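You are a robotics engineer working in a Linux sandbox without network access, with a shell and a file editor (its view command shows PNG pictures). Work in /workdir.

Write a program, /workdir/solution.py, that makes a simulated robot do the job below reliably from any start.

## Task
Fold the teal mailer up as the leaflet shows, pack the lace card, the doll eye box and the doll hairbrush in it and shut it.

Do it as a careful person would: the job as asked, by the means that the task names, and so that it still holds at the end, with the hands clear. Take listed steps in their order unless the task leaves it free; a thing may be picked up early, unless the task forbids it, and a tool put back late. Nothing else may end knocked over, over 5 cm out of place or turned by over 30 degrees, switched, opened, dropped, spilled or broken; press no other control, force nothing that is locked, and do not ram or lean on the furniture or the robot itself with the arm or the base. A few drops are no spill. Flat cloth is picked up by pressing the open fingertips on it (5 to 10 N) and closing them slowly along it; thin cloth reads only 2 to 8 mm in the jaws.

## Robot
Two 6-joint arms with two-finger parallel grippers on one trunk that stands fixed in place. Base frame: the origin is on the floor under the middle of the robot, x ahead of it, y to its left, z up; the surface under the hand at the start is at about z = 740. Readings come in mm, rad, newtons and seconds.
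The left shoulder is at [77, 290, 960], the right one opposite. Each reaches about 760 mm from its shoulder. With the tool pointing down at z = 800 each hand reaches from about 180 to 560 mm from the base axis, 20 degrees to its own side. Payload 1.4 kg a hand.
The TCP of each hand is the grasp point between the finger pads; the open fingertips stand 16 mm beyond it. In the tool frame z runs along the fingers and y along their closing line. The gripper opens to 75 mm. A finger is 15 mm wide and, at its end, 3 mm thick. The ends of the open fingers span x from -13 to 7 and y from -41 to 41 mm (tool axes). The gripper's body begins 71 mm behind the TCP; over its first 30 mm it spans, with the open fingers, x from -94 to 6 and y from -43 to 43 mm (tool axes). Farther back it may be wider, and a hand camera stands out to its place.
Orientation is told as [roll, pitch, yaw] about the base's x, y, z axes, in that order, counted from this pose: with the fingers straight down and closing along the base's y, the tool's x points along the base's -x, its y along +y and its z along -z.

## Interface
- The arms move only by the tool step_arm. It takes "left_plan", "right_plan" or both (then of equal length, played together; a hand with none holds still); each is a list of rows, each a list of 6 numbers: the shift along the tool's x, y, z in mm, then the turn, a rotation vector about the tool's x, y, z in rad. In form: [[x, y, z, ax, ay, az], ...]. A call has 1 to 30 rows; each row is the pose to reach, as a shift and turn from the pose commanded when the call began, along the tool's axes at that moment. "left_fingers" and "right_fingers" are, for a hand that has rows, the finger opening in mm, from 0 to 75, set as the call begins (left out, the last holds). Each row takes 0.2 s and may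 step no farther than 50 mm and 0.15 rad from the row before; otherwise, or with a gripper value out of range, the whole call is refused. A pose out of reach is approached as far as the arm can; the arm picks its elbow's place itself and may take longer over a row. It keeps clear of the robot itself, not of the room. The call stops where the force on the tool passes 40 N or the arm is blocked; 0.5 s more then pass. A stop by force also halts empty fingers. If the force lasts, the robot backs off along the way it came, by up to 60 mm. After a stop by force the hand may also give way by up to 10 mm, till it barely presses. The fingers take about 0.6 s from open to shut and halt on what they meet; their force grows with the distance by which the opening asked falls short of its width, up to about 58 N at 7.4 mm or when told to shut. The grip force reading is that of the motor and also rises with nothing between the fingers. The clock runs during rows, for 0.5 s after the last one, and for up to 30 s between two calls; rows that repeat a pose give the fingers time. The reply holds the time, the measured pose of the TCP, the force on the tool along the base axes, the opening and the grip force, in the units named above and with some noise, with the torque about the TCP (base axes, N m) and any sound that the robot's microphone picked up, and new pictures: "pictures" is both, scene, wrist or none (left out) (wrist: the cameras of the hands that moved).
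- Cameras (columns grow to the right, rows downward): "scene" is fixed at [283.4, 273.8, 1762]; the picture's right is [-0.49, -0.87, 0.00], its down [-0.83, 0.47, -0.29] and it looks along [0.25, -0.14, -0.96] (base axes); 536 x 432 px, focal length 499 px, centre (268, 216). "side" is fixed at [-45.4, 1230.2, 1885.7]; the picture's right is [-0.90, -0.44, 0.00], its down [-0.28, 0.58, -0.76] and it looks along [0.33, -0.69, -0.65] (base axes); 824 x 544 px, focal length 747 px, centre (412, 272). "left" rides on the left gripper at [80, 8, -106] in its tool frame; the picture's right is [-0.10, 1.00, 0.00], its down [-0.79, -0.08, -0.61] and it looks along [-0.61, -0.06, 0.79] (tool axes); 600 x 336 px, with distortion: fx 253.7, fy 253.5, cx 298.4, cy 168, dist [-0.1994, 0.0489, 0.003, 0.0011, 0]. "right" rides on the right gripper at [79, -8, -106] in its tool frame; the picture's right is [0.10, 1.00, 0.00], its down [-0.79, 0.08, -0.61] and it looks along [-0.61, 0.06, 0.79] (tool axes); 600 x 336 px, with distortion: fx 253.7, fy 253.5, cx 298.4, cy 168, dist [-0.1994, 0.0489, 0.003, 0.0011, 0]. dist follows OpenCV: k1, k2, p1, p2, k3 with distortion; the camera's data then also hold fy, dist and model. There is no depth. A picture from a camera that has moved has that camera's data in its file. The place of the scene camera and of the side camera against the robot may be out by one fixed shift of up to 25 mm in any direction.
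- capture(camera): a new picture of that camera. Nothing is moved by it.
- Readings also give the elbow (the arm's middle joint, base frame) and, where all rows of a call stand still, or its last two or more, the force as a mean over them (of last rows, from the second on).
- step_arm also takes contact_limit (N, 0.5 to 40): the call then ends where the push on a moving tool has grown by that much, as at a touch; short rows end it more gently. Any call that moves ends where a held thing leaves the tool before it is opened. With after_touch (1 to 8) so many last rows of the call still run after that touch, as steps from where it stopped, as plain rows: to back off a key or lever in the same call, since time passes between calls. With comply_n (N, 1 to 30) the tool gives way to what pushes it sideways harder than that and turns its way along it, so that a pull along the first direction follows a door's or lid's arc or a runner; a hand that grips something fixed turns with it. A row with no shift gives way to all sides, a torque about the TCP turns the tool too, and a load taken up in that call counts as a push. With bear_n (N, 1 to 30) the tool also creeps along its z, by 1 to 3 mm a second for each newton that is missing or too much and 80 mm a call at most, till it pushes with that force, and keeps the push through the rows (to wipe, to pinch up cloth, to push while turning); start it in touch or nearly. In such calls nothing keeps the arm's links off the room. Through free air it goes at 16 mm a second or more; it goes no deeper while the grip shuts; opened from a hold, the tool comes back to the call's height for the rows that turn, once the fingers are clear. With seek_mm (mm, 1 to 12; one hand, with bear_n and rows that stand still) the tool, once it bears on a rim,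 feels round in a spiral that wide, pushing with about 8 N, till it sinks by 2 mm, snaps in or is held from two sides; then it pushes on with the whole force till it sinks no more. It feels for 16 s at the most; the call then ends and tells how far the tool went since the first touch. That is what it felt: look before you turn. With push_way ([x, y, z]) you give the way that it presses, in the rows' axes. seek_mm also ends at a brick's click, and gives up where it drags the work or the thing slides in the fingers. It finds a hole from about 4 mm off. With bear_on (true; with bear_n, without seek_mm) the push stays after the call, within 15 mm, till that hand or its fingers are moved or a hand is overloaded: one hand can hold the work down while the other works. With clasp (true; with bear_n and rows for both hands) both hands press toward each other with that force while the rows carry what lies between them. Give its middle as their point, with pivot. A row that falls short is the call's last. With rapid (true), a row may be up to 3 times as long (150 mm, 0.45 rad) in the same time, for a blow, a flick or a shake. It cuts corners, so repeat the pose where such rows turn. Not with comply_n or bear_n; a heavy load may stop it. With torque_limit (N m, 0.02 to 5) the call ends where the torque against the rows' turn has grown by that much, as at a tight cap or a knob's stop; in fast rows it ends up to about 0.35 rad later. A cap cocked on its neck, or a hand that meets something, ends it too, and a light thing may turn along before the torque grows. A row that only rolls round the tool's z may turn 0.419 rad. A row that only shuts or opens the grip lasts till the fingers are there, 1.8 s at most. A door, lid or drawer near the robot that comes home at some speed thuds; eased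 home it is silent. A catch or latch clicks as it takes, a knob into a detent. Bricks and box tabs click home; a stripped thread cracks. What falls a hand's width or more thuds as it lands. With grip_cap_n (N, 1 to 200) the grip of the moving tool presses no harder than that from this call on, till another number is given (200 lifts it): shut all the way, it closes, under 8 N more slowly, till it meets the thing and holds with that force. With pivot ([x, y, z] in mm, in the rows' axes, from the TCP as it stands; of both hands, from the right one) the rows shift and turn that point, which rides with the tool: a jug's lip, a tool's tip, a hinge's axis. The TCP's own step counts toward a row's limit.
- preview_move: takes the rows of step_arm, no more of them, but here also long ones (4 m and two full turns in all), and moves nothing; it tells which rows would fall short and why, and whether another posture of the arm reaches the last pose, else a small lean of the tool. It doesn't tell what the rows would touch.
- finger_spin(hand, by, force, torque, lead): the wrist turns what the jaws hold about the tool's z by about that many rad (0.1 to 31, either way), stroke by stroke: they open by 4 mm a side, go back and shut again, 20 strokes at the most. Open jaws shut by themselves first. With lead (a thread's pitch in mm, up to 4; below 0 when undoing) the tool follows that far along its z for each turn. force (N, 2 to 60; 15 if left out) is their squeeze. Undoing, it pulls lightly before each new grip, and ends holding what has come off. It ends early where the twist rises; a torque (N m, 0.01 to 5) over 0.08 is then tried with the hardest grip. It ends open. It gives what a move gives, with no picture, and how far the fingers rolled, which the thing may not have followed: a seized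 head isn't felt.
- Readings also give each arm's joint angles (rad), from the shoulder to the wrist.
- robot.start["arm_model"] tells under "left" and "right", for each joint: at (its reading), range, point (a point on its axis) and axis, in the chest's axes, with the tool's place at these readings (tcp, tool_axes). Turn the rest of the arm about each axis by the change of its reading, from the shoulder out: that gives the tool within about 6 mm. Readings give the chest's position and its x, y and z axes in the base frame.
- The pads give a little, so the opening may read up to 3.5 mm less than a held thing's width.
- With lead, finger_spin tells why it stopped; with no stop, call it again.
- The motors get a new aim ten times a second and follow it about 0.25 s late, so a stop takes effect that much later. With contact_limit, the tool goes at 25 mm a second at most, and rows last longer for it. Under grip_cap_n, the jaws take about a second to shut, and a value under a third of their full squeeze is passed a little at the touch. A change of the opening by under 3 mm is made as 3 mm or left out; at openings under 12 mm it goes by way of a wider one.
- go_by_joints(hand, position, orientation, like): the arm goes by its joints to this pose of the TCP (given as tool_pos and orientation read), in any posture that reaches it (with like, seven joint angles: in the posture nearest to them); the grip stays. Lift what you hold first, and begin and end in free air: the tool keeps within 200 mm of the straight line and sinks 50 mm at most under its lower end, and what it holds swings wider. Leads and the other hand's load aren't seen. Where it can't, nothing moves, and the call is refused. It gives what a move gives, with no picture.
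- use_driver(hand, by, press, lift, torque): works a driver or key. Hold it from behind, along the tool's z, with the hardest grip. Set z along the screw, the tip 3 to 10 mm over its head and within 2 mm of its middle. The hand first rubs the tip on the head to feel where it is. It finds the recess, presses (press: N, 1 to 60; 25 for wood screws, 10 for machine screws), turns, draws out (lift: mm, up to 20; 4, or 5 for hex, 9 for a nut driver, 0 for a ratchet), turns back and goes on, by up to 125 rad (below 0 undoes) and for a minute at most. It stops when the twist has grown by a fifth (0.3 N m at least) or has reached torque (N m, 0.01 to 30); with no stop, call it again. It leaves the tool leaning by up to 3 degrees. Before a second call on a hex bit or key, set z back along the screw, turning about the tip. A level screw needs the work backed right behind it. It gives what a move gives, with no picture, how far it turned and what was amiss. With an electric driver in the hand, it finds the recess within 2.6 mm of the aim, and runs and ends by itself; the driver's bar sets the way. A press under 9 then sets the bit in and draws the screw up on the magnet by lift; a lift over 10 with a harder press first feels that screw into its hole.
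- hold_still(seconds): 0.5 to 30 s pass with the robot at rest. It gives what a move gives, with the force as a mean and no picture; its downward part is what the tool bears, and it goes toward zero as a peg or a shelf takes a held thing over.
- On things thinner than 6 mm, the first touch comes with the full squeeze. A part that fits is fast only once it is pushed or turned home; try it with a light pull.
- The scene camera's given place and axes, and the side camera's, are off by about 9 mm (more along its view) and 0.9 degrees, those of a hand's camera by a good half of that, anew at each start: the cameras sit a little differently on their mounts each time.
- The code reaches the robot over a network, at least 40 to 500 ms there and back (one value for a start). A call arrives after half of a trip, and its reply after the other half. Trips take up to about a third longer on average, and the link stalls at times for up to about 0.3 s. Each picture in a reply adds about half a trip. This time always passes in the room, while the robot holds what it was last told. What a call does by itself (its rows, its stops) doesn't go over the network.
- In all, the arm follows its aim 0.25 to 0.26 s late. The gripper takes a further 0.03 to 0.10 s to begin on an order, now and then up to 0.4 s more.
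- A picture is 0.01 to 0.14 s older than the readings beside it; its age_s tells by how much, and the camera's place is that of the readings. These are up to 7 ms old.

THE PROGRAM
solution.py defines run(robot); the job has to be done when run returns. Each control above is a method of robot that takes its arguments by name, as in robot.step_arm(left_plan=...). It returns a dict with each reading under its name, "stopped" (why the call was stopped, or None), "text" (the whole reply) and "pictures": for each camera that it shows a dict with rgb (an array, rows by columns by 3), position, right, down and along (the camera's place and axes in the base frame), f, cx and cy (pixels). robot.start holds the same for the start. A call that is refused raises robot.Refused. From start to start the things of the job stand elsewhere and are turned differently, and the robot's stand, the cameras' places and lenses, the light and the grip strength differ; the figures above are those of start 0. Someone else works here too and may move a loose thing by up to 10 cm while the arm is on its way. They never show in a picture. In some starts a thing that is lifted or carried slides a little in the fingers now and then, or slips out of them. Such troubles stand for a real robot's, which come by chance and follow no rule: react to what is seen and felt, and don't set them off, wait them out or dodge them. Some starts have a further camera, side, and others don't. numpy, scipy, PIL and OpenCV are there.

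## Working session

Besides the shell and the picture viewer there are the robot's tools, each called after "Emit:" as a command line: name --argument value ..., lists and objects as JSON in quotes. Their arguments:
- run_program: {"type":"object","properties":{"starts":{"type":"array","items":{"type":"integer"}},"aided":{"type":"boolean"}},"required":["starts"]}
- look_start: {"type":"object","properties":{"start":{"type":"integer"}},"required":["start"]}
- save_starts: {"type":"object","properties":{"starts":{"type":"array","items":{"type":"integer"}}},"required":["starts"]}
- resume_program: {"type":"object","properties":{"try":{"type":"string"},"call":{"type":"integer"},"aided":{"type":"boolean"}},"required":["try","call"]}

Start 0 reads:
time_s: 0.0
left_tool_pos: [311.5, 117.3, 952.3]
left_orientation: [-0.01, 0.0, -0.003]
left_contact_force: [-1.2, -0.6, 0.4]
left_torque: [0.01, 0.0, 0.02]
left_grip_width: 74.9
left_grip_force: 0.0
left_joint angles: [0.55, 0.286, 0.0, 1.606, 1.243, 1.562, 0.546]
left_elbow: [140.9, 250.0, 1212.9]
right_tool_pos: [270.8, -450.7, 994.7]
right_orientation: [-0.009, -0.007, -0.003]
right_contact_force: [1.1, -0.7, -0.3]
right_torque: [0.02, 0.0, 0.01]
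right_grip_width: 74.9
right_grip_force: 0.0
right_joint angles: [-0.532, 0.082, 0.0, 1.681, 1.37, 1.574, -0.529]
right_elbow: [96.1, -321.0, 1223.1]
chest position: [-0.2, 0.1, 960.0]
chest axes: [[1.0, 0.0004, 0.0], [-0.0004, 1.0, 0.0], [0.0, 0.0, 1.0]]
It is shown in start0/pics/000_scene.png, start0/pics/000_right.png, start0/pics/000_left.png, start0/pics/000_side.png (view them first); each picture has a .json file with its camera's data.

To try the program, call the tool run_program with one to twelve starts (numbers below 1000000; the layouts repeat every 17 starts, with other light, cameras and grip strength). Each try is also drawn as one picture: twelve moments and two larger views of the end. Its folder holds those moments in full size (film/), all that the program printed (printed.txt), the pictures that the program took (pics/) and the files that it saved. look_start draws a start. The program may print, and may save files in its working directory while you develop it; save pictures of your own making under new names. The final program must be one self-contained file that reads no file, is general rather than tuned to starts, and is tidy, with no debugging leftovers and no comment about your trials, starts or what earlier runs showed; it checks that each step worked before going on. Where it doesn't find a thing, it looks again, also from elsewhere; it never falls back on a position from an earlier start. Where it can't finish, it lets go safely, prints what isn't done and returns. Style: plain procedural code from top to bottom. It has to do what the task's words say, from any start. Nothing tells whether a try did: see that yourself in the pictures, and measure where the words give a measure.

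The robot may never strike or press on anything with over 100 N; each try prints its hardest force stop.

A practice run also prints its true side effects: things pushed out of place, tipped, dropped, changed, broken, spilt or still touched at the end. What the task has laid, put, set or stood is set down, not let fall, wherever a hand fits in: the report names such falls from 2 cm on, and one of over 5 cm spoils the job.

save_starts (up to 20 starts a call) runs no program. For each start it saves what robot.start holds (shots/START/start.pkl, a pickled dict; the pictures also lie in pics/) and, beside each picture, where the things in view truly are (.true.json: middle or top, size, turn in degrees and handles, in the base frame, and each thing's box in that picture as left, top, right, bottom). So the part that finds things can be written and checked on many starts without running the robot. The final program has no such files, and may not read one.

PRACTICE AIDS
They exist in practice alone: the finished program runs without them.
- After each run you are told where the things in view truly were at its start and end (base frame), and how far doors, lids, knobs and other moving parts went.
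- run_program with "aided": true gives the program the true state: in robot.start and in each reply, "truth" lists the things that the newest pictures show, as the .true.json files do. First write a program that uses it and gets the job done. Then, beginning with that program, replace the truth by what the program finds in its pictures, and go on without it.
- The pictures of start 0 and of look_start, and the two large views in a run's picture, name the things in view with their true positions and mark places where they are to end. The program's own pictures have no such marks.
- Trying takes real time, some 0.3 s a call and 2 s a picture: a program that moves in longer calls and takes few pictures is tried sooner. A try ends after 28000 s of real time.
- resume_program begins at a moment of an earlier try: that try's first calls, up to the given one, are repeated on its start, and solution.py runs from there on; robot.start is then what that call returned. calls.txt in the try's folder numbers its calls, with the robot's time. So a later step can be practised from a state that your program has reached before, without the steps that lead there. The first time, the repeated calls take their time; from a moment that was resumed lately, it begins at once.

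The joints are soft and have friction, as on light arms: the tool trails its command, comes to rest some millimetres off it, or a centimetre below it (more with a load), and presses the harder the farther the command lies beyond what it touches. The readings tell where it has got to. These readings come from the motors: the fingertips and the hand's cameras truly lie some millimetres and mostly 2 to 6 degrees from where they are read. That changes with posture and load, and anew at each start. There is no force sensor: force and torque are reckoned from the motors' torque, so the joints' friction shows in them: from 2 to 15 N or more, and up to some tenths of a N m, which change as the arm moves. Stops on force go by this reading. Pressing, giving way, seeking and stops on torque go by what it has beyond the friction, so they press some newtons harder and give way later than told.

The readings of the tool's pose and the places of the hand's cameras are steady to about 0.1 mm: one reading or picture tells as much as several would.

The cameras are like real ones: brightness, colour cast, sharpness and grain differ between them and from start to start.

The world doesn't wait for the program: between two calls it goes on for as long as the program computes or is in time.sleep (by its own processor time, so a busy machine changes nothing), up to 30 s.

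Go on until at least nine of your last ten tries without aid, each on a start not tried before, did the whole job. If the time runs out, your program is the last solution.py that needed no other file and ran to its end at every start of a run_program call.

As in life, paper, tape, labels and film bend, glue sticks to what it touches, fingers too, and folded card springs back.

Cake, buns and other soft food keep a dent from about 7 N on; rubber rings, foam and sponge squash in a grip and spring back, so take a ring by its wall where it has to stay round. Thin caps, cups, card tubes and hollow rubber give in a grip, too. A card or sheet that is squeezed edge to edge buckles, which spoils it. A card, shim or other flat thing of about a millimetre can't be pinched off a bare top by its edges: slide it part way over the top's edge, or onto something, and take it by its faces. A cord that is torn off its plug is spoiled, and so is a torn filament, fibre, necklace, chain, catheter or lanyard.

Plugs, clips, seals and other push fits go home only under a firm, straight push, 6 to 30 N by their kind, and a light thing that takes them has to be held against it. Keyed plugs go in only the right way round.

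```bash
cd /workdir; ls -laR . | head -50; for f in start0/pics/*.json; do echo $f; cat $f; echo; done; nproc; free -g; python3 -V; pip list 2>/dev/null
```

```text
.:
total 16
drwxr-xr-x  4 agent agent 4096 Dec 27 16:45 .
drwxr-xr-x 22 root  root  4096 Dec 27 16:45 ..
drwxr-xr-x  2 agent agent 4096 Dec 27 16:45 pics
drwxr-xr-x  3 agent agent 4096 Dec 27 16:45 start0

./pics:
total 8
drwxr-xr-x 2 agent agent 4096 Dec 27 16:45 .
drwxr-xr-x 4 agent agent 4096 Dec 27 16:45 ..

./start0:
total 12
drwxr-xr-x 3 agent agent 4096 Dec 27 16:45 .
drwxr-xr-x 4 agent agent 4096 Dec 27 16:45 ..
drwxr-xr-x 2 agent agent 4096 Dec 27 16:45 pics

./start0/pics:
total 1596
drwxr-xr-x 2 agent agent   4096 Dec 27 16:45 .
drwxr-xr-x 3 agent agent   4096 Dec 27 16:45 ..
-rw-r--r-- 1 agent agent    275 Jan  1  1970 000_left.json
-rw-r--r-- 1 agent agent 299431 Jan  1  1970 000_left.png
-rw-r--r-- 1 agent agent    273 Jan  1  1970 000_right.json
-rw-r--r-- 1 agent agent 284060 Jan  1  1970 000_right.png
-rw-r--r-- 1 agent agent    196 Jan  1  1970 000_scene.json
-rw-r--r-- 1 agent agent 356188 Jan  1  1970 000_scene.png
-rw-r--r-- 1 agent agent    198 Jan  1  1970 000_side.json
-rw-r--r-- 1 agent agent 661797 Jan  1  1970 000_side.png
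start0/pics/000_left.json
{"position": [230.6, 127.0, 1058.0], "right": [0.1026, 0.9947, -0.0096], "down": [0.7864, -0.0751, 0.6131], "along": [0.6092, -0.0705, -0.7899], "f": 253.7, "cx": 298.4, "cy": 168.0, "fy": 253.5, "dist": [-0.1994, 0.0489, 0.003, 0.0011, 0], "model": "radial", "age_s": 0.123}
start0/pics/000_right.json
{"position": [190.1, -457.6, 1101.5], "right": [-0.0929, 0.9956, -0.008], "down": [0.7833, 0.0781, 0.6167], "along": [0.6146, 0.051, -0.7872], "f": 253.7, "cx": 298.4, "cy": 168.0, "fy": 253.5, "dist": [-0.1994, 0.0489, 0.003, 0.0011, 0], "model": "radial", "age_s": 0.115}
start0/pics/000_scene.json
{"position": [283.4, 273.8, 1762.0], "right": [-0.492, -0.8706, 0.0], "down": [-0.8335, 0.4711, -0.2888], "along": [0.2514, -0.1421, -0.9574], "f": 498.6, "cx": 268.0, "cy": 216.0, "age_s": 0.126}
start0/pics/000_side.json
{"position": [-45.4, 1230.2, 1885.7], "right": [-0.8999, -0.4361, 0.0], "down": [-0.2819, 0.5816, -0.7631], "along": [0.3328, -0.6867, -0.6463], "f": 747.3, "cx": 412.0, "cy": 272.0, "age_s": 0.117}
2
               total        used        free      shared  buff/cache   available
Mem:               3           0           3           0           0           3
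Swap:              0           0           0
Python 3.13.15
```

View /workdir/start0/pics/000_scene.png

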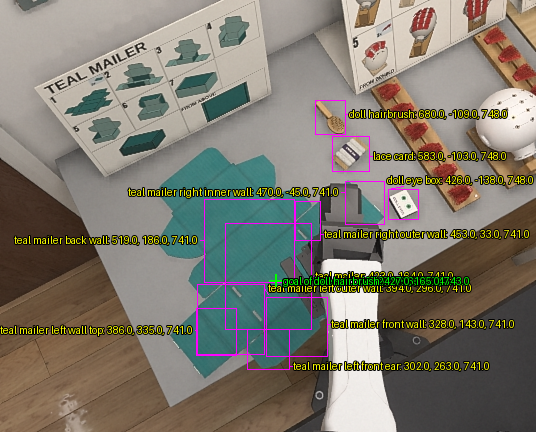

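View /workdir/start0/pics/000_right.png

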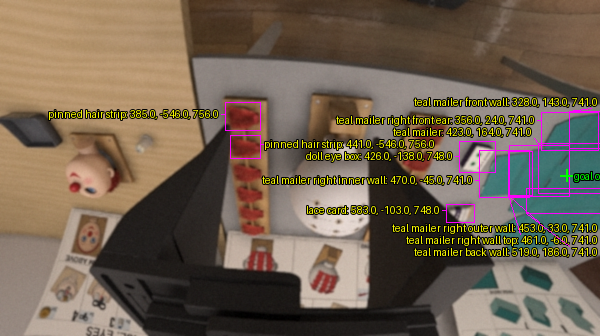

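View /workdir/start0/pics/000_left.png

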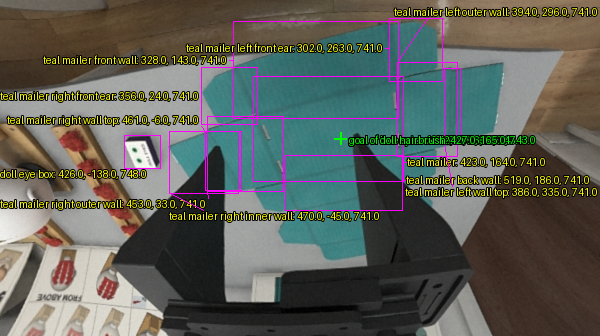

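View /workdir/start0/pics/000_side.png

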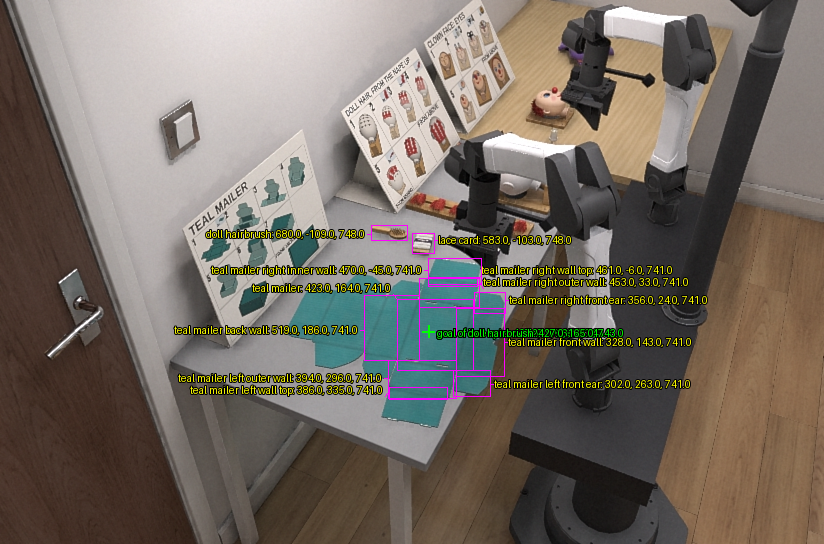

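Emit:
save_starts --starts '[0,1,2,3,4,5,6,7,8,9,10,11,12,13,14,15,16]'

```text
shots/0: start.pkl, pics/000_scene.true.json, pics/000_right.true.json, pics/000_left.true.json, pics/000_side.true.json
shots/1: start.pkl, pics/000_scene.true.json, pics/000_right.true.json, pics/000_left.true.json, pics/000_side.true.json
shots/2: start.pkl, pics/000_scene.true.json, pics/000_right.true.json, pics/000_left.true.json, pics/000_side.true.json
shots/3: start.pkl, pics/000_scene.true.json, pics/000_right.true.json, pics/000_left.true.json, pics/000_side.true.json
shots/4: start.pkl, pics/000_scene.true.json, pics/000_right.true.json, pics/000_left.true.json, pics/000_side.true.json
shots/5: start.pkl, pics/000_scene.true.json, pics/000_right.true.json, pics/000_left.true.json, pics/000_side.true.json
shots/6: start.pkl, pics/000_scene.true.json, pics/000_right.true.json, pics/000_left.true.json, pics/000_side.true.json
shots/7: start.pkl, pics/000_scene.true.json, pics/000_right.true.json, pics/000_left.true.json, pics/000_side.true.json
shots/8: start.pkl, pics/000_scene.true.json, pics/000_right.true.json, pics/000_left.true.json, pics/000_side.true.json
shots/9: start.pkl, pics/000_scene.true.json, pics/000_right.true.json, pics/000_left.true.json, pics/000_side.true.json
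shots/10: start.pkl, pics/000_scene.true.json, pics/000_right.true.json, pics/000_left.true.json, pics/000_side.true.json
shots/11: start.pkl, pics/000_scene.true.json, pics/000_right.true.json, pics/000_left.true.json, pics/000_side.true.json
shots/12: start.pkl, pics/000_scene.true.json, pics/000_right.true.json, pics/000_left.true.json, pics/000_side.true.json
shots/13: start.pkl, pics/000_scene.true.json, pics/000_right.true.json, pics/000_left.true.json, pics/000_side.true.json
shots/14: start.pkl, pics/000_scene.true.json, pics/000_right.true.json, pics/000_left.true.json, pics/000_side.true.json
shots/15: start.pkl, pics/000_scene.true.json, pics/000_right.true.json, pics/000_left.true.json, pics/000_side.true.json
shots/16: start.pkl, pics/000_scene.true.json, pics/000_right.true.json, pics/000_left.true.json, pics/000_side.true.json
```

```bash
cd /workdir; ls -la shots/0 shots/0/pics; cat shots/0/pics/000_side.true.json; echo; python3 -c "
import pickle,pprint
d=pickle.load(open('shots/0/start.pkl','rb'))
for k,v in d.items():
    if k=='pictures':
        for c,p in v.items(): print(c,{a:(b if a!='rgb' else b.shape) for a,b in p.items()})
    else: print(k, v)
"; python3 -c "
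import numpy, scipy, cv2, PIL; print(numpy.__version__, scipy.__version__, cv2.__version__, PIL.__version__)
import matplotlib"; which gcc g++ cc
```

```text
shots/0:
total 3192
drwxr-xr-x  3 agent agent    4096 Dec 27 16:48 .
drwxr-xr-x 19 agent agent    4096 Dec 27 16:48 ..
drwxr-xr-x  2 agent agent    4096 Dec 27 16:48 pics
-rw-r--r--  1 agent agent 3254286 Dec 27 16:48 start.pkl

shots/0/pics:
total 1592
drwxr-xr-x 2 agent agent   4096 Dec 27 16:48 .
drwxr-xr-x 3 agent agent   4096 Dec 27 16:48 ..
-rw-r--r-- 1 agent agent    275 Jan  1  1970 000_left.json
-rw-r--r-- 1 agent agent 291303 Jan  1  1970 000_left.png
-rw-r--r-- 1 agent agent   3102 Jan  1  1970 000_left.true.json
-rw-r--r-- 1 agent agent    273 Jan  1  1970 000_right.json
-rw-r--r-- 1 agent agent 276557 Jan  1  1970 000_right.png
-rw-r--r-- 1 agent agent   3109 Jan  1  1970 000_right.true.json
-rw-r--r-- 1 agent agent    196 Jan  1  1970 000_scene.json
-rw-r--r-- 1 agent agent 347489 Jan  1  1970 000_scene.png
-rw-r--r-- 1 agent agent   3109 Jan  1  1970 000_scene.true.json
-rw-r--r-- 1 agent agent    198 Jan  1  1970 000_side.json
-rw-r--r-- 1 agent agent 665514 Jan  1  1970 000_side.png
-rw-r--r-- 1 agent agent   3138 Jan  1  1970 000_side.true.json
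{"time_s": 0.0, "things": [{"name": "teal mailer", "centre": [423.0, 164.0, 741.0], "size": [196.0, 123.0, 3.0], "yaw": -78.0, "tilt": 0, "foot_top_z": [740.0, 743.0], "box": [397, 299, 473, 370]}, {"name": "lace card", "centre": [583.0, -103.0, 748.0], "size": [76.0, 44.0, 16.0], "yaw": 105.0, "tilt": 0, "foot_top_z": [740.0, 756.0], "box": [412, 233, 434, 253]}, {"name": "teal mailer inside", "top": [427.0, 165.0, 743.0], "size": [152.0, 96.0], "yaw": -78.0}, {"name": "doll eye box", "centre": [426.0, -138.0, 748.0], "size": [52.0, 40.0, 16.0], "yaw": 176.0, "tilt": 0, "foot_top_z": [740.0, 756.0]}, {"name": "doll hairbrush", "centre": [680.0, -109.0, 748.0], "size": [94.0, 34.0, 16.0], "yaw": -172.0, "tilt": 0, "foot_top_z": [740.0, 756.0], "box": [371, 225, 407, 240]}, {"name": "teal mailer front wall", "centre": [328.0, 143.0, 741.0], "moves": "turns", "axis": [-0.22, 0.98, 0.0], "pivot": [363.0, 151.0, 741.0], "now": 0.0, "shut_open": [90.0, 0.0], "box": [456, 308, 504, 376]}, {"name": "teal mailer right front ear", "centre": [356.0, 24.0, 741.0], "handles": [[364.0, 3.0, 741.0]], "moves": "turns", "axis": [-0.98, -0.22, 0.0], "pivot": [347.0, 50.0, 741.0], "now": -0.0, "shut_open": [90.0, 0.0], "box": [474, 292, 505, 313]}, {"name": "teal mailer left front ear", "centre": [302.0, 263.0, 741.0], "handles": [[302.0, 285.0, 741.0]], "moves": "turns", "axis": [0.98, 0.22, 0.0], "pivot": [306.0, 236.0, 741.0], "now": -0.0, "shut_open": [90.0, 0.0], "box": [453, 370, 490, 396]}, {"name": "teal mailer right outer wall", "centre": [453.0, 33.0, 741.0], "moves": "turns", "axis": [-0.98, -0.22, 0.0], "pivot": [445.0, 68.0, 741.0], "now": -0.0, "shut_open": [90.0, 0.0], "box": [419, 278, 479, 307]}, {"name": "pinned hair strip", "centre": [385.0, -546.0, 756.0], "size": [28.0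, 46.0, 21.0], "yaw": 0.0, "tilt": 2, "foot_top_z": [745.0, 768.0]}, {"name": "teal mailer right wall top", "centre": [461.0, -6.0, 741.0], "moves": "turns", "axis": [-0.98, -0.22, 0.0], "pivot": [460.0, -3.0, 741.0], "now": 0.0, "shut_open": [90.0, 0.0], "box": [428, 277, 477, 286]}, {"name": "teal mailer left outer wall", "centre": [394.0, 296.0, 741.0], "moves": "turns", "axis": [0.98, 0.22, 0.0], "pivot": [402.0, 260.0, 741.0], "now": 0.0, "shut_open": [90.0, 0.0], "box": [388, 360, 456, 398]}, {"name": "pinned hair strip", "centre": [441.0, -546.0, 756.0], "size": [28.0, 46.0, 21.0], "yaw": 0.0, "tilt": 2, "foot_top_z": [745.0, 768.0]}, {"name": "teal mailer back wall", "centre": [519.0, 186.0, 741.0], "moves": "turns", "axis": [0.22, -0.98, 0.0], "pivot": [483.0, 178.0, 741.0], "now": -0.0, "shut_open": [90.0, 0.0], "box": [364, 295, 419, 360]}, {"name": "teal mailer right inner wall", "centre": [470.0, -45.0, 741.0], "handles": [[476.0, -72.0, 741.0]], "moves": "turns", "axis": [-0.98, -0.22, 0.0], "pivot": [462.0, -9.0, 741.0], "now": 0.0, "shut_open": [90.0, 0.0], "box": [428, 258, 481, 284]}, {"name": "teal mailer left wall top", "centre": [386.0, 335.0, 741.0], "moves": "turns", "axis": [0.98, 0.22, 0.0], "pivot": [386.0, 332.0, 741.0], "now": 0.0, "shut_open": [90.0, 0.0], "box": [389, 387, 447, 399]}]}
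stopped None
text time_s: 0.0
left_tool_pos: [311.5, 117.3, 952.3]
left_orientation: [-0.01, 0.0, -0.003]
left_contact_force: [-1.2, -0.6, 0.4]
left_torque: [0.01, 0.0, 0.02]
left_grip_width: 74.9
left_grip_force: 0.0
left_joint angles: [0.55, 0.286, 0.0, 1.606, 1.243, 1.562, 0.546]
left_elbow: [140.9, 250.0, 1212.9]
right_tool_pos: [270.8, -450.7, 994.7]
right_orientation: [-0.009, -0.007, -0.003]
right_contact_force: [1.1, -0.7, -0.3]
right_torque: [0.02, 0.0, 0.01]
right_grip_width: 74.9
right_grip_force: 0.0
right_joint angles: [-0.532, 0.082, 0.0, 1.681, 1.37, 1.574, -0.529]
right_elbow: [96.1, -321.0, 1223.1]
chest position: [-0.2, 0.1, 960.0]
chest axes: [[1.0, 0.0004, 0.0], [-0.0004, 1.0, 0.0], [0.0, 0.0, 1.0]]
time_s 0.0
left_tool_pos [311.5, 117.3, 952.3]
left_orientation [-0.01, 0.0, -0.003]
left_contact_force [-1.2, -0.6, 0.4]
left_torque [0.01, 0.0, 0.02]
left_grip_width 74.9
left_grip_force 0.0
left_joint angles [0.55, 0.286, 0.0, 1.606, 1.243, 1.562, 0.546]
left_elbow [140.9, 250.0, 1212.9]
right_tool_pos [270.8, -450.7, 994.7]
right_orientation [-0.009, -0.007, -0.003]
right_contact_force [1.1, -0.7, -0.3]
right_torque [0.02, 0.0, 0.01]
right_grip_width 74.9
right_grip_force 0.0
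right_joint angles [-0.532, 0.082, 0.0, 1.681, 1.37, 1.574, -0.529]
right_elbow [96.1, -321.0, 1223.1]
chest position [-0.2, 0.1, 960.0]
chest axes [[1.0, 0.0004, 0.0], [-0.0004, 1.0, 0.0], [0.0, 0.0, 1.0]]
scene {'position': array([ 283.4,  273.8, 1762. ]), 'right': array([-0.492 , -0.8706,  0.    ]), 'down': array([-0.8335,  0.4711, -0.2888]), 'along': array([ 0.2514, -0.1421, -0.9574]), 'f': 498.6, 'cx': 268.0, 'cy': 216.0, 'age_s': 0.126, 'rgb': (432, 536, 3)}
right {'position': array([ 190.1, -457.6, 1101.5]), 'right': array([-0.0929,  0.9956, -0.008 ]), 'down': array([0.7833, 0.0781, 0.6167]), 'along': array([ 0.6146,  0.051 , -0.7872]), 'f': 253.7, 'cx': 298.4, 'cy': 168.0, 'fy': 253.5, 'dist': array([-0.1994,  0.0489,  0.003 ,  0.0011,  0.    ]), 'model': 'radial', 'age_s': 0.115, 'rgb': (336, 600, 3)}
left {'position': array([ 230.6,  127. , 1058. ]), 'right': array([ 0.1026,  0.9947, -0.0096]), 'down': array([ 0.7864, -0.0751,  0.6131]), 'along': array([ 0.6092, -0.0705, -0.7899]), 'f': 253.7, 'cx': 298.4, 'cy': 168.0, 'fy': 253.5, 'dist': array([-0.1994,  0.0489,  0.003 ,  0.0011,  0.    ]), 'model': 'radial', 'age_s': 0.123, 'rgb': (336, 600, 3)}
side {'position': array([ -45.4, 1230.2, 1885.7]), 'right': array([-0.8999, -0.4361,  0.    ]), 'down': array([-0.2819,  0.5816, -0.7631]), 'along': array([ 0.3328, -0.6867, -0.6463]), 'f': 747.3, 'cx': 412.0, 'cy': 272.0, 'age_s': 0.117, 'rgb': (544, 824, 3)}
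arm_model {'left': {'at': [0.55048, 0.28693, 0.0, 1.60623, 1.24233, 1.56242, 0.54594], 'range': [[-2.58309, 3.01942], [-1.53589, 2.05949], [0.0, 0.0], [0.03491, 3.05433], [-1.53589, 1.53589], [0.03491, 3.10669], [-2.05949, 2.05949]], 'point': [[60.0, 300.0, -40.9], [77.0, 289.5, 0.0], [77.0, 289.5, 0.0], [140.7, 250.4, 253.2], [355.0, 118.9, 232.5], [389.0, 98.1, 158.7], [355.4, 118.4, 123.2]], 'axis': [[0.0, 0.0, -1.0], [0.5231, 0.8523, 0.0], [0.0, 0.0, 0.0], [0.5231, 0.8523, 0.0], [0.5231, 0.8523, 0.0], [0.8523, -0.523, 0.006], [-0.0007, 0.0103, 0.9999]], 'slides': [False, False, False, False, False, False, False], 'tcp': [311.5, 117.2, -7.8], 'tool_axes': [[-1.0, 0.0045, -0.0007], [0.0046, 0.9999, -0.0103], [0.0007, -0.0103, -0.9999]]}, 'right': {'at': [-0.53285, 0.08203, 0.0, 1.68023, 1.36939, 1.57429, -0.52901], 'range': [[-2.58309, 3.01942], [-1.53589, 2.05949], [0.0, 0.0], [0.03491, 3.05433], [-1.53589, 1.53589], [0.03491, 3.10669], [-2.05949, 2.05949]], 'point': [[60.0, -300.0, -40.9], [77.2, -310.1, 0.0], [77.2, -310.1, 0.0], [95.9, -321.1, 263.1], [312.9, -449.1, 275.4], [347.5, -469.6, 201.8], [313.7, -449.8, 166.1]], 'axis': [[0.0, 0.0, 1.0], [0.508, 0.8613, 0.0], [0.0, 0.0, 0.0], [0.508, 0.8613, 0.0], [0.508, 0.8613, 0.0], [-0.8613, 0.508, -0.0099], [0.0067, -0.0081, -0.9999]], 'slides': [False, False, False, False, False, False, False], 'tcp': [270.6, -450.7, 34.8], 'tool_axes': [[-1.0, 0.0039, -0.0068], [0.004, 1.0, -0.008], [0.0067, -0.0081, -0.9999]]}}
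2.3.5 1.16.1 4.12.0 12.3.0Traceback (most recent call last):
  File "<string>", line 3, in <module>
    import matplotlib
ModuleNotFoundError: No module named 'matplotlib'
which: no gcc in (/usr/local/sbin:/usr/local/bin:/usr/sbin:/usr/bin:/sbin:/bin)
which: no g++ in (/usr/local/sbin:/usr/local/bin:/usr/sbin:/usr/bin:/sbin:/bin)
which: no cc in (/usr/local/sbin:/usr/local/bin:/usr/sbin:/usr/bin:/sbin:/bin)
```

```bash
cd /workdir; mkdir -p tmp; cat > tmp/truth.py <<'E'
import json,glob
def truth(s):
    T={}
    for f in sorted(glob.glob(f'/workdir/shots/{s}/pics/*.true.json')):
        for t in json.load(open(f))['things']:
            T.setdefault(t['name'],t)
    return T
if __name__=='__main__':
  import pickle
  for s in range(17):
    T=truth(s)
    d=pickle.load(open(f'/workdir/shots/{s}/start.pkl','rb'))
    print('==',s, list(d['pictures']), d['left_tool_pos'], d['right_tool_pos'], d['chest position'])
    for n,t in T.items():
        if 'moves' not in t: print('   ',n,t.get('centre',t.get('top')),t.get('size'),t.get('yaw'))
    print('   parts',[ (n[12:],t['axis'][:2]) for n,t in T.items() if 'moves' in t and 'front wall' in n])
E
python3 tmp/truth.py
python3 -c "
import cv2,numpy as np
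ims=[cv2.imread(f'shots/{s}/pics/000_scene.png') for s in range(17)]
print([i.shape for i in ims])
ims=[cv2.resize(i,(536,432)) for i in ims]+[np.zeros((432,536,3),np.uint8)]
cv2.imwrite('tmp/a.png',np.vstack([np.hstack(ims[i*3:i*3+3]) for i in range(3)]))
cv2.imwrite('tmp/b.png',np.vstack([np.hstack(ims[i*3:i*3+3]) for i in range(3,6)]))
i=cv2.imread('shots/0/pics/000_scene.png')
cv2.imwrite('tmp/c.png',cv2.resize(i[0:200,20:290],None,fx=5,fy=5,interpolation=cv2.INTER_CUBIC))
"
```

```text
== 0 ['scene', 'right', 'left', 'side'] [311.5, 117.3, 952.3] [270.8, -450.7, 994.7] [-0.2, 0.1, 960.0]
    teal mailer [423.0, 164.0, 741.0] [196.0, 123.0, 3.0] -78.0
    lace card [583.0, -103.0, 748.0] [76.0, 44.0, 16.0] 105.0
    teal mailer inside [427.0, 165.0, 743.0] [152.0, 96.0] -78.0
    doll eye box [426.0, -138.0, 748.0] [52.0, 40.0, 16.0] 176.0
    doll hairbrush [680.0, -109.0, 748.0] [94.0, 34.0, 16.0] -172.0
    pinned hair strip [385.0, -546.0, 756.0] [28.0, 46.0, 21.0] 0.0
   parts [('front wall', [-0.22, 0.98])]
== 1 ['scene', 'right', 'left', 'side'] [362.8, 253.7, 951.8] [292.1, -420.2, 950.3] [0.3, -0.1, 959.9]
    teal mailer [345.0, 260.0, 741.0] [196.0, 123.0, 3.0] -66.0
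    lace card [525.0, -63.0, 748.0] [76.0, 44.0, 16.0] 119.0
    teal mailer inside [349.0, 262.0, 743.0] [152.0, 96.0] -66.0
    doll eye box [437.0, -122.0, 748.0] [52.0, 40.0, 16.0] 161.0
    doll hairbrush [600.0, -67.0, 748.0] [94.0, 34.0, 16.0] 96.0
    pinned hair strip [285.0, -496.0, 756.0] [28.0, 46.0, 21.0] 0.0
   parts [('front wall', [-0.4, 0.92])]
== 2 ['scene', 'right', 'left', 'side'] [358.1, 229.1, 951.5] [373.7, -449.7, 951.9] [0.2, 0.0, 959.8]
    teal mailer [395.0, 256.0, 741.0] [196.0, 123.0, 3.0] -108.0
    lace card [441.0, -95.0, 748.0] [76.0, 44.0, 16.0] -62.0
    teal mailer inside [398.0, 254.0, 743.0] [152.0, 96.0] -108.0
    doll eye box [340.0, -52.0, 748.0] [52.0, 40.0, 16.0] -15.0
    doll hairbrush [452.0, -4.0, 748.0] [94.0, 34.0, 16.0] -174.0
    pinned hair strip [391.0, -496.0, 756.0] [28.0, 46.0, 21.0] 0.0
   parts [('front wall', [0.31, 0.95])]
== 3 ['scene', 'right', 'left', 'side'] [287.3, 171.0, 989.0] [369.6, -456.6, 951.1] [-0.2, -0.0, 959.9]
    teal mailer [411.0, 272.0, 741.0] [196.0, 123.0, 3.0] -114.0
    lace card [502.0, -104.0, 748.0] [76.0, 44.0, 16.0] -152.0
    teal mailer inside [414.0, 271.0, 743.0] [152.0, 96.0] -114.0
    doll eye box [338.0, -16.0, 748.0] [52.0, 40.0, 16.0] 75.0
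    doll hairbrush [656.0, -59.0, 748.0] [94.0, 34.0, 16.0] -79.0
    pinned hair strip [391.0, -496.0, 756.0] [28.0, 46.0, 21.0] 0.0
   parts [('front wall', [0.41, 0.91])]
== 4 ['scene', 'right', 'left', 'side'] [266.4, 55.2, 978.0] [334.0, -212.3, 952.0] [-0.1, -0.0, 960.1]
    teal mailer [348.0, 66.0, 741.0] [196.0, 123.0, 3.0] -96.0
    lace card [428.0, -190.0, 748.0] [76.0, 44.0, 16.0] 67.0
    teal mailer inside [352.0, 66.0, 743.0] [152.0, 96.0] -96.0
    doll eye box [310.0, -267.0, 748.0] [52.0, 40.0, 16.0] 141.0
    doll hairbrush [561.0, -211.0, 748.0] [94.0, 34.0, 16.0] -106.0
    pinned hair strip [335.0, -408.0, 756.0] [28.0, 46.0, 21.0] 180.0
   parts [('front wall', [0.11, 0.99])]
== 5 ['scene', 'right', 'left', 'side'] [272.1, 33.1, 952.6] [228.3, -498.0, 1002.7] [-0.1, -0.1, 960.0]
    teal mailer [386.0, 19.0, 741.0] [196.0, 123.0, 3.0] -92.0
    lace card [515.0, -240.0, 748.0] [76.0, 44.0, 16.0] 31.0
    teal mailer inside [390.0, 19.0, 743.0] [152.0, 96.0] -92.0
    doll eye box [673.0, -175.0, 748.0] [52.0, 40.0, 16.0] -64.0
    doll hairbrush [595.0, -211.0, 748.0] [94.0, 34.0, 16.0] -94.0
    pinned hair strip [335.0, -358.0, 756.0] [28.0, 46.0, 21.0] 180.0
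   parts [('front wall', [0.04, 1.0])]
== 6 ['scene', 'right', 'left', 'side'] [327.4, 218.5, 951.7] [275.2, -441.0, 982.7] [-0.0, 0.1, 960.0]
    teal mailer [356.0, 173.0, 741.0] [196.0, 123.0, 3.0] -100.0
    lace card [530.0, -49.0, 748.0] [76.0, 44.0, 16.0] 79.0
    teal mailer inside [360.0, 172.0, 743.0] [152.0, 96.0] -100.0
    doll eye box [437.0, -75.0, 748.0] [52.0, 40.0, 16.0] -10.0
    doll hairbrush [514.0, -159.0, 748.0] [94.0, 34.0, 16.0] 29.0
    pinned hair strip [285.0, -546.0, 756.0] [28.0, 46.0, 21.0] 0.0
   parts [('front wall', [0.18, 0.98])]
== 7 ['scene', 'right', 'left', 'side'] [340.6, 199.8, 952.0] [356.8, -477.6, 951.3] [0.0, -0.1, 960.0]
    teal mailer [402.0, 214.0, 741.0] [196.0, 123.0, 3.0] -94.0
    lace card [416.0, -129.0, 748.0] [76.0, 44.0, 16.0] 164.0
    teal mailer inside [406.0, 214.0, 743.0] [152.0, 96.0] -94.0
    doll eye box [659.0, 10.0, 748.0] [52.0, 40.0, 16.0] 60.0
    doll hairbrush [569.0, -65.0, 748.0] [94.0, 34.0, 16.0] -63.0
    pinned hair strip [335.0, -546.0, 756.0] [28.0, 46.0, 21.0] 0.0
   parts [('front wall', [0.07, 1.0])]
== 8 ['scene', 'right', 'left', 'side'] [340.4, 203.7, 952.4] [307.7, -125.7, 1004.4] [0.0, 0.0, 959.9]
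    teal mailer [358.0, 182.0, 741.0] [196.0, 123.0, 3.0] -101.0
    lace card [587.0, -33.0, 748.0] [76.0, 44.0, 16.0] 124.0
    teal mailer inside [362.0, 181.0, 743.0] [152.0, 96.0] -101.0
    doll eye box [625.0, -129.0, 748.0] [52.0, 40.0, 16.0] -101.0
    doll hairbrush [439.0, -142.0, 748.0] [94.0, 34.0, 16.0] 34.0
    pinned hair strip [335.0, -258.0, 756.0] [28.0, 46.0, 21.0] 180.0
   parts [('front wall', [0.2, 0.98])]
== 9 ['scene', 'right', 'left', 'side'] [312.6, 115.7, 987.7] [345.4, -189.8, 952.1] [0.0, 0.3, 959.8]
    teal mailer [433.0, 156.0, 741.0] [196.0, 123.0, 3.0] -84.0
    lace card [368.0, -194.0, 748.0] [76.0, 44.0, 16.0] -175.0
    teal mailer inside [437.0, 157.0, 743.0] [152.0, 96.0] -84.0
    doll eye box [521.0, -173.0, 748.0] [52.0, 40.0, 16.0] -14.0
    doll hairbrush [681.0, -121.0, 748.0] [94.0, 34.0, 16.0] -73.0
    pinned hair strip [385.0, -308.0, 756.0] [28.0, 46.0, 21.0] 180.0
   parts [('front wall', [-0.11, 0.99])]
== 10 ['scene', 'right', 'left', 'side'] [322.2, 228.4, 951.4] [287.8, -425.4, 970.0] [0.0, -0.1, 960.1]
    teal mailer [412.0, 214.0, 741.0] [196.0, 123.0, 3.0] -69.0
    lace card [327.0, -19.0, 748.0] [76.0, 44.0, 16.0] -27.0
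    teal mailer inside [416.0, 215.0, 743.0] [152.0, 96.0] -69.0
    doll eye box [539.0, -99.0, 748.0] [52.0, 40.0, 16.0] 94.0
    doll hairbrush [607.0, -44.0, 748.0] [94.0, 34.0, 16.0] -100.0
    pinned hair strip [335.0, -496.0, 756.0] [28.0, 46.0, 21.0] 0.0
   parts [('front wall', [-0.35, 0.94])]
== 11 ['scene', 'right', 'left', 'side'] [313.0, 114.8, 952.4] [356.8, -166.8, 952.7] [-0.1, 0.2, 960.1]
    teal mailer [431.0, 143.0, 741.0] [196.0, 123.0, 3.0] -113.0
    lace card [478.0, -139.0, 748.0] [76.0, 44.0, 16.0] -8.0
    teal mailer inside [434.0, 141.0, 743.0] [152.0, 96.0] -113.0
    doll eye box [678.0, -121.0, 748.0] [52.0, 40.0, 16.0] 117.0
    doll hairbrush [604.0, -234.0, 748.0] [94.0, 34.0, 16.0] -163.0
    pinned hair strip [385.0, -308.0, 756.0] [28.0, 46.0, 21.0] 180.0
   parts [('front wall', [0.4, 0.92])]
== 12 ['scene', 'right', 'left', 'side'] [271.0, 37.0, 952.9] [284.6, -274.5, 1025.6] [0.2, 0.1, 960.0]
    teal mailer [407.0, 8.0, 741.0] [196.0, 123.0, 3.0] -77.0
    lace card [377.0, -324.0, 748.0] [76.0, 44.0, 16.0] 111.0
    teal mailer inside [411.0, 9.0, 743.0] [152.0, 96.0] -77.0
    doll eye box [564.0, -299.0, 748.0] [52.0, 40.0, 16.0] 157.0
    doll hairbrush [640.0, -166.0, 748.0] [94.0, 34.0, 16.0] -87.0
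    pinned hair strip [385.0, -408.0, 756.0] [28.0, 46.0, 21.0] -180.0
   parts [('front wall', [-0.23, 0.97])]
== 13 ['scene', 'right', 'left', 'side'] [293.0, 158.9, 1006.8] [359.8, -472.7, 948.4] [-0.0, -0.1, 960.2]
    teal mailer [378.0, 228.0, 741.0] [196.0, 123.0, 3.0] -120.0
    lace card [400.0, -86.0, 748.0] [76.0, 44.0, 16.0] -155.0
    teal mailer inside [381.0, 226.0, 743.0] [152.0, 96.0] -120.0
    doll eye box [277.0, -79.0, 748.0] [52.0, 40.0, 16.0] 139.0
    doll hairbrush [546.0, -107.0, 748.0] [94.0, 34.0, 16.0] -177.0
    pinned hair strip [341.0, -496.0, 756.0] [28.0, 46.0, 21.0] 0.0
    cracked eye [350.0, -690.0, 757.0] [24.0, 24.0, 35.0] -90.0
   parts [('front wall', [0.5, 0.87])]
== 14 ['scene', 'right', 'left', 'side'] [321.8, 227.0, 951.2] [295.7, -406.3, 949.4] [-0.1, -0.1, 960.0]
    teal mailer [334.0, 241.0, 741.0] [196.0, 123.0, 3.0] -64.0
    lace card [502.0, -90.0, 748.0] [76.0, 44.0, 16.0] -128.0
    teal mailer inside [338.0, 243.0, 743.0] [152.0, 96.0] -64.0
    doll eye box [297.0, -42.0, 748.0] [52.0, 40.0, 16.0] 153.0
    doll hairbrush [609.0, 21.0, 748.0] [94.0, 34.0, 16.0] -164.0
    pinned hair strip [285.0, -496.0, 756.0] [28.0, 46.0, 21.0] 0.0
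   parts [('front wall', [-0.44, 0.9])]
== 15 ['scene', 'right', 'left', 'side'] [259.7, 81.7, 1018.5] [297.3, -152.1, 1008.2] [-0.0, -0.1, 960.0]
    teal mailer [361.0, 55.0, 741.0] [196.0, 123.0, 3.0] -68.0
    lace card [251.0, -179.0, 748.0] [76.0, 44.0, 16.0] -71.0
    teal mailer inside [365.0, 56.0, 743.0] [152.0, 96.0] -68.0
    doll eye box [597.0, -77.0, 748.0] [52.0, 40.0, 16.0] -12.0
    doll hairbrush [566.0, -165.0, 748.0] [94.0, 34.0, 16.0] -91.0
    pinned hair strip [285.0, -308.0, 756.0] [28.0, 46.0, 21.0] 180.0
   parts [('front wall', [-0.38, 0.93])]
== 16 ['scene', 'right', 'left', 'side'] [269.7, 50.7, 952.3] [347.3, -186.0, 952.0] [0.0, 0.1, 960.0]
    teal mailer [369.0, 112.0, 741.0] [196.0, 123.0, 3.0] -122.0
    lace card [321.0, -270.0, 748.0] [76.0, 44.0, 16.0] 26.0
    teal mailer inside [372.0, 110.0, 743.0] [152.0, 96.0] -122.0
    doll eye box [355.0, -187.0, 748.0] [52.0, 40.0, 16.0] -105.0
    doll hairbrush [542.0, -216.0, 748.0] [94.0, 34.0, 16.0] -110.0
    pinned hair strip [341.0, -358.0, 756.0] [28.0, 46.0, 21.0] -180.0
   parts [('front wall', [0.52, 0.85])]
[(432, 536, 3), (432, 536, 3), (432, 536, 3), (432, 536, 3), (432, 536, 3), (432, 536, 3), (432, 536, 3), (432, 536, 3), (432, 536, 3), (432, 536, 3), (432, 536, 3), (432, 536, 3), (432, 536, 3), (432, 536, 3), (432, 536, 3), (432, 536, 3), (432, 536, 3)]
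```

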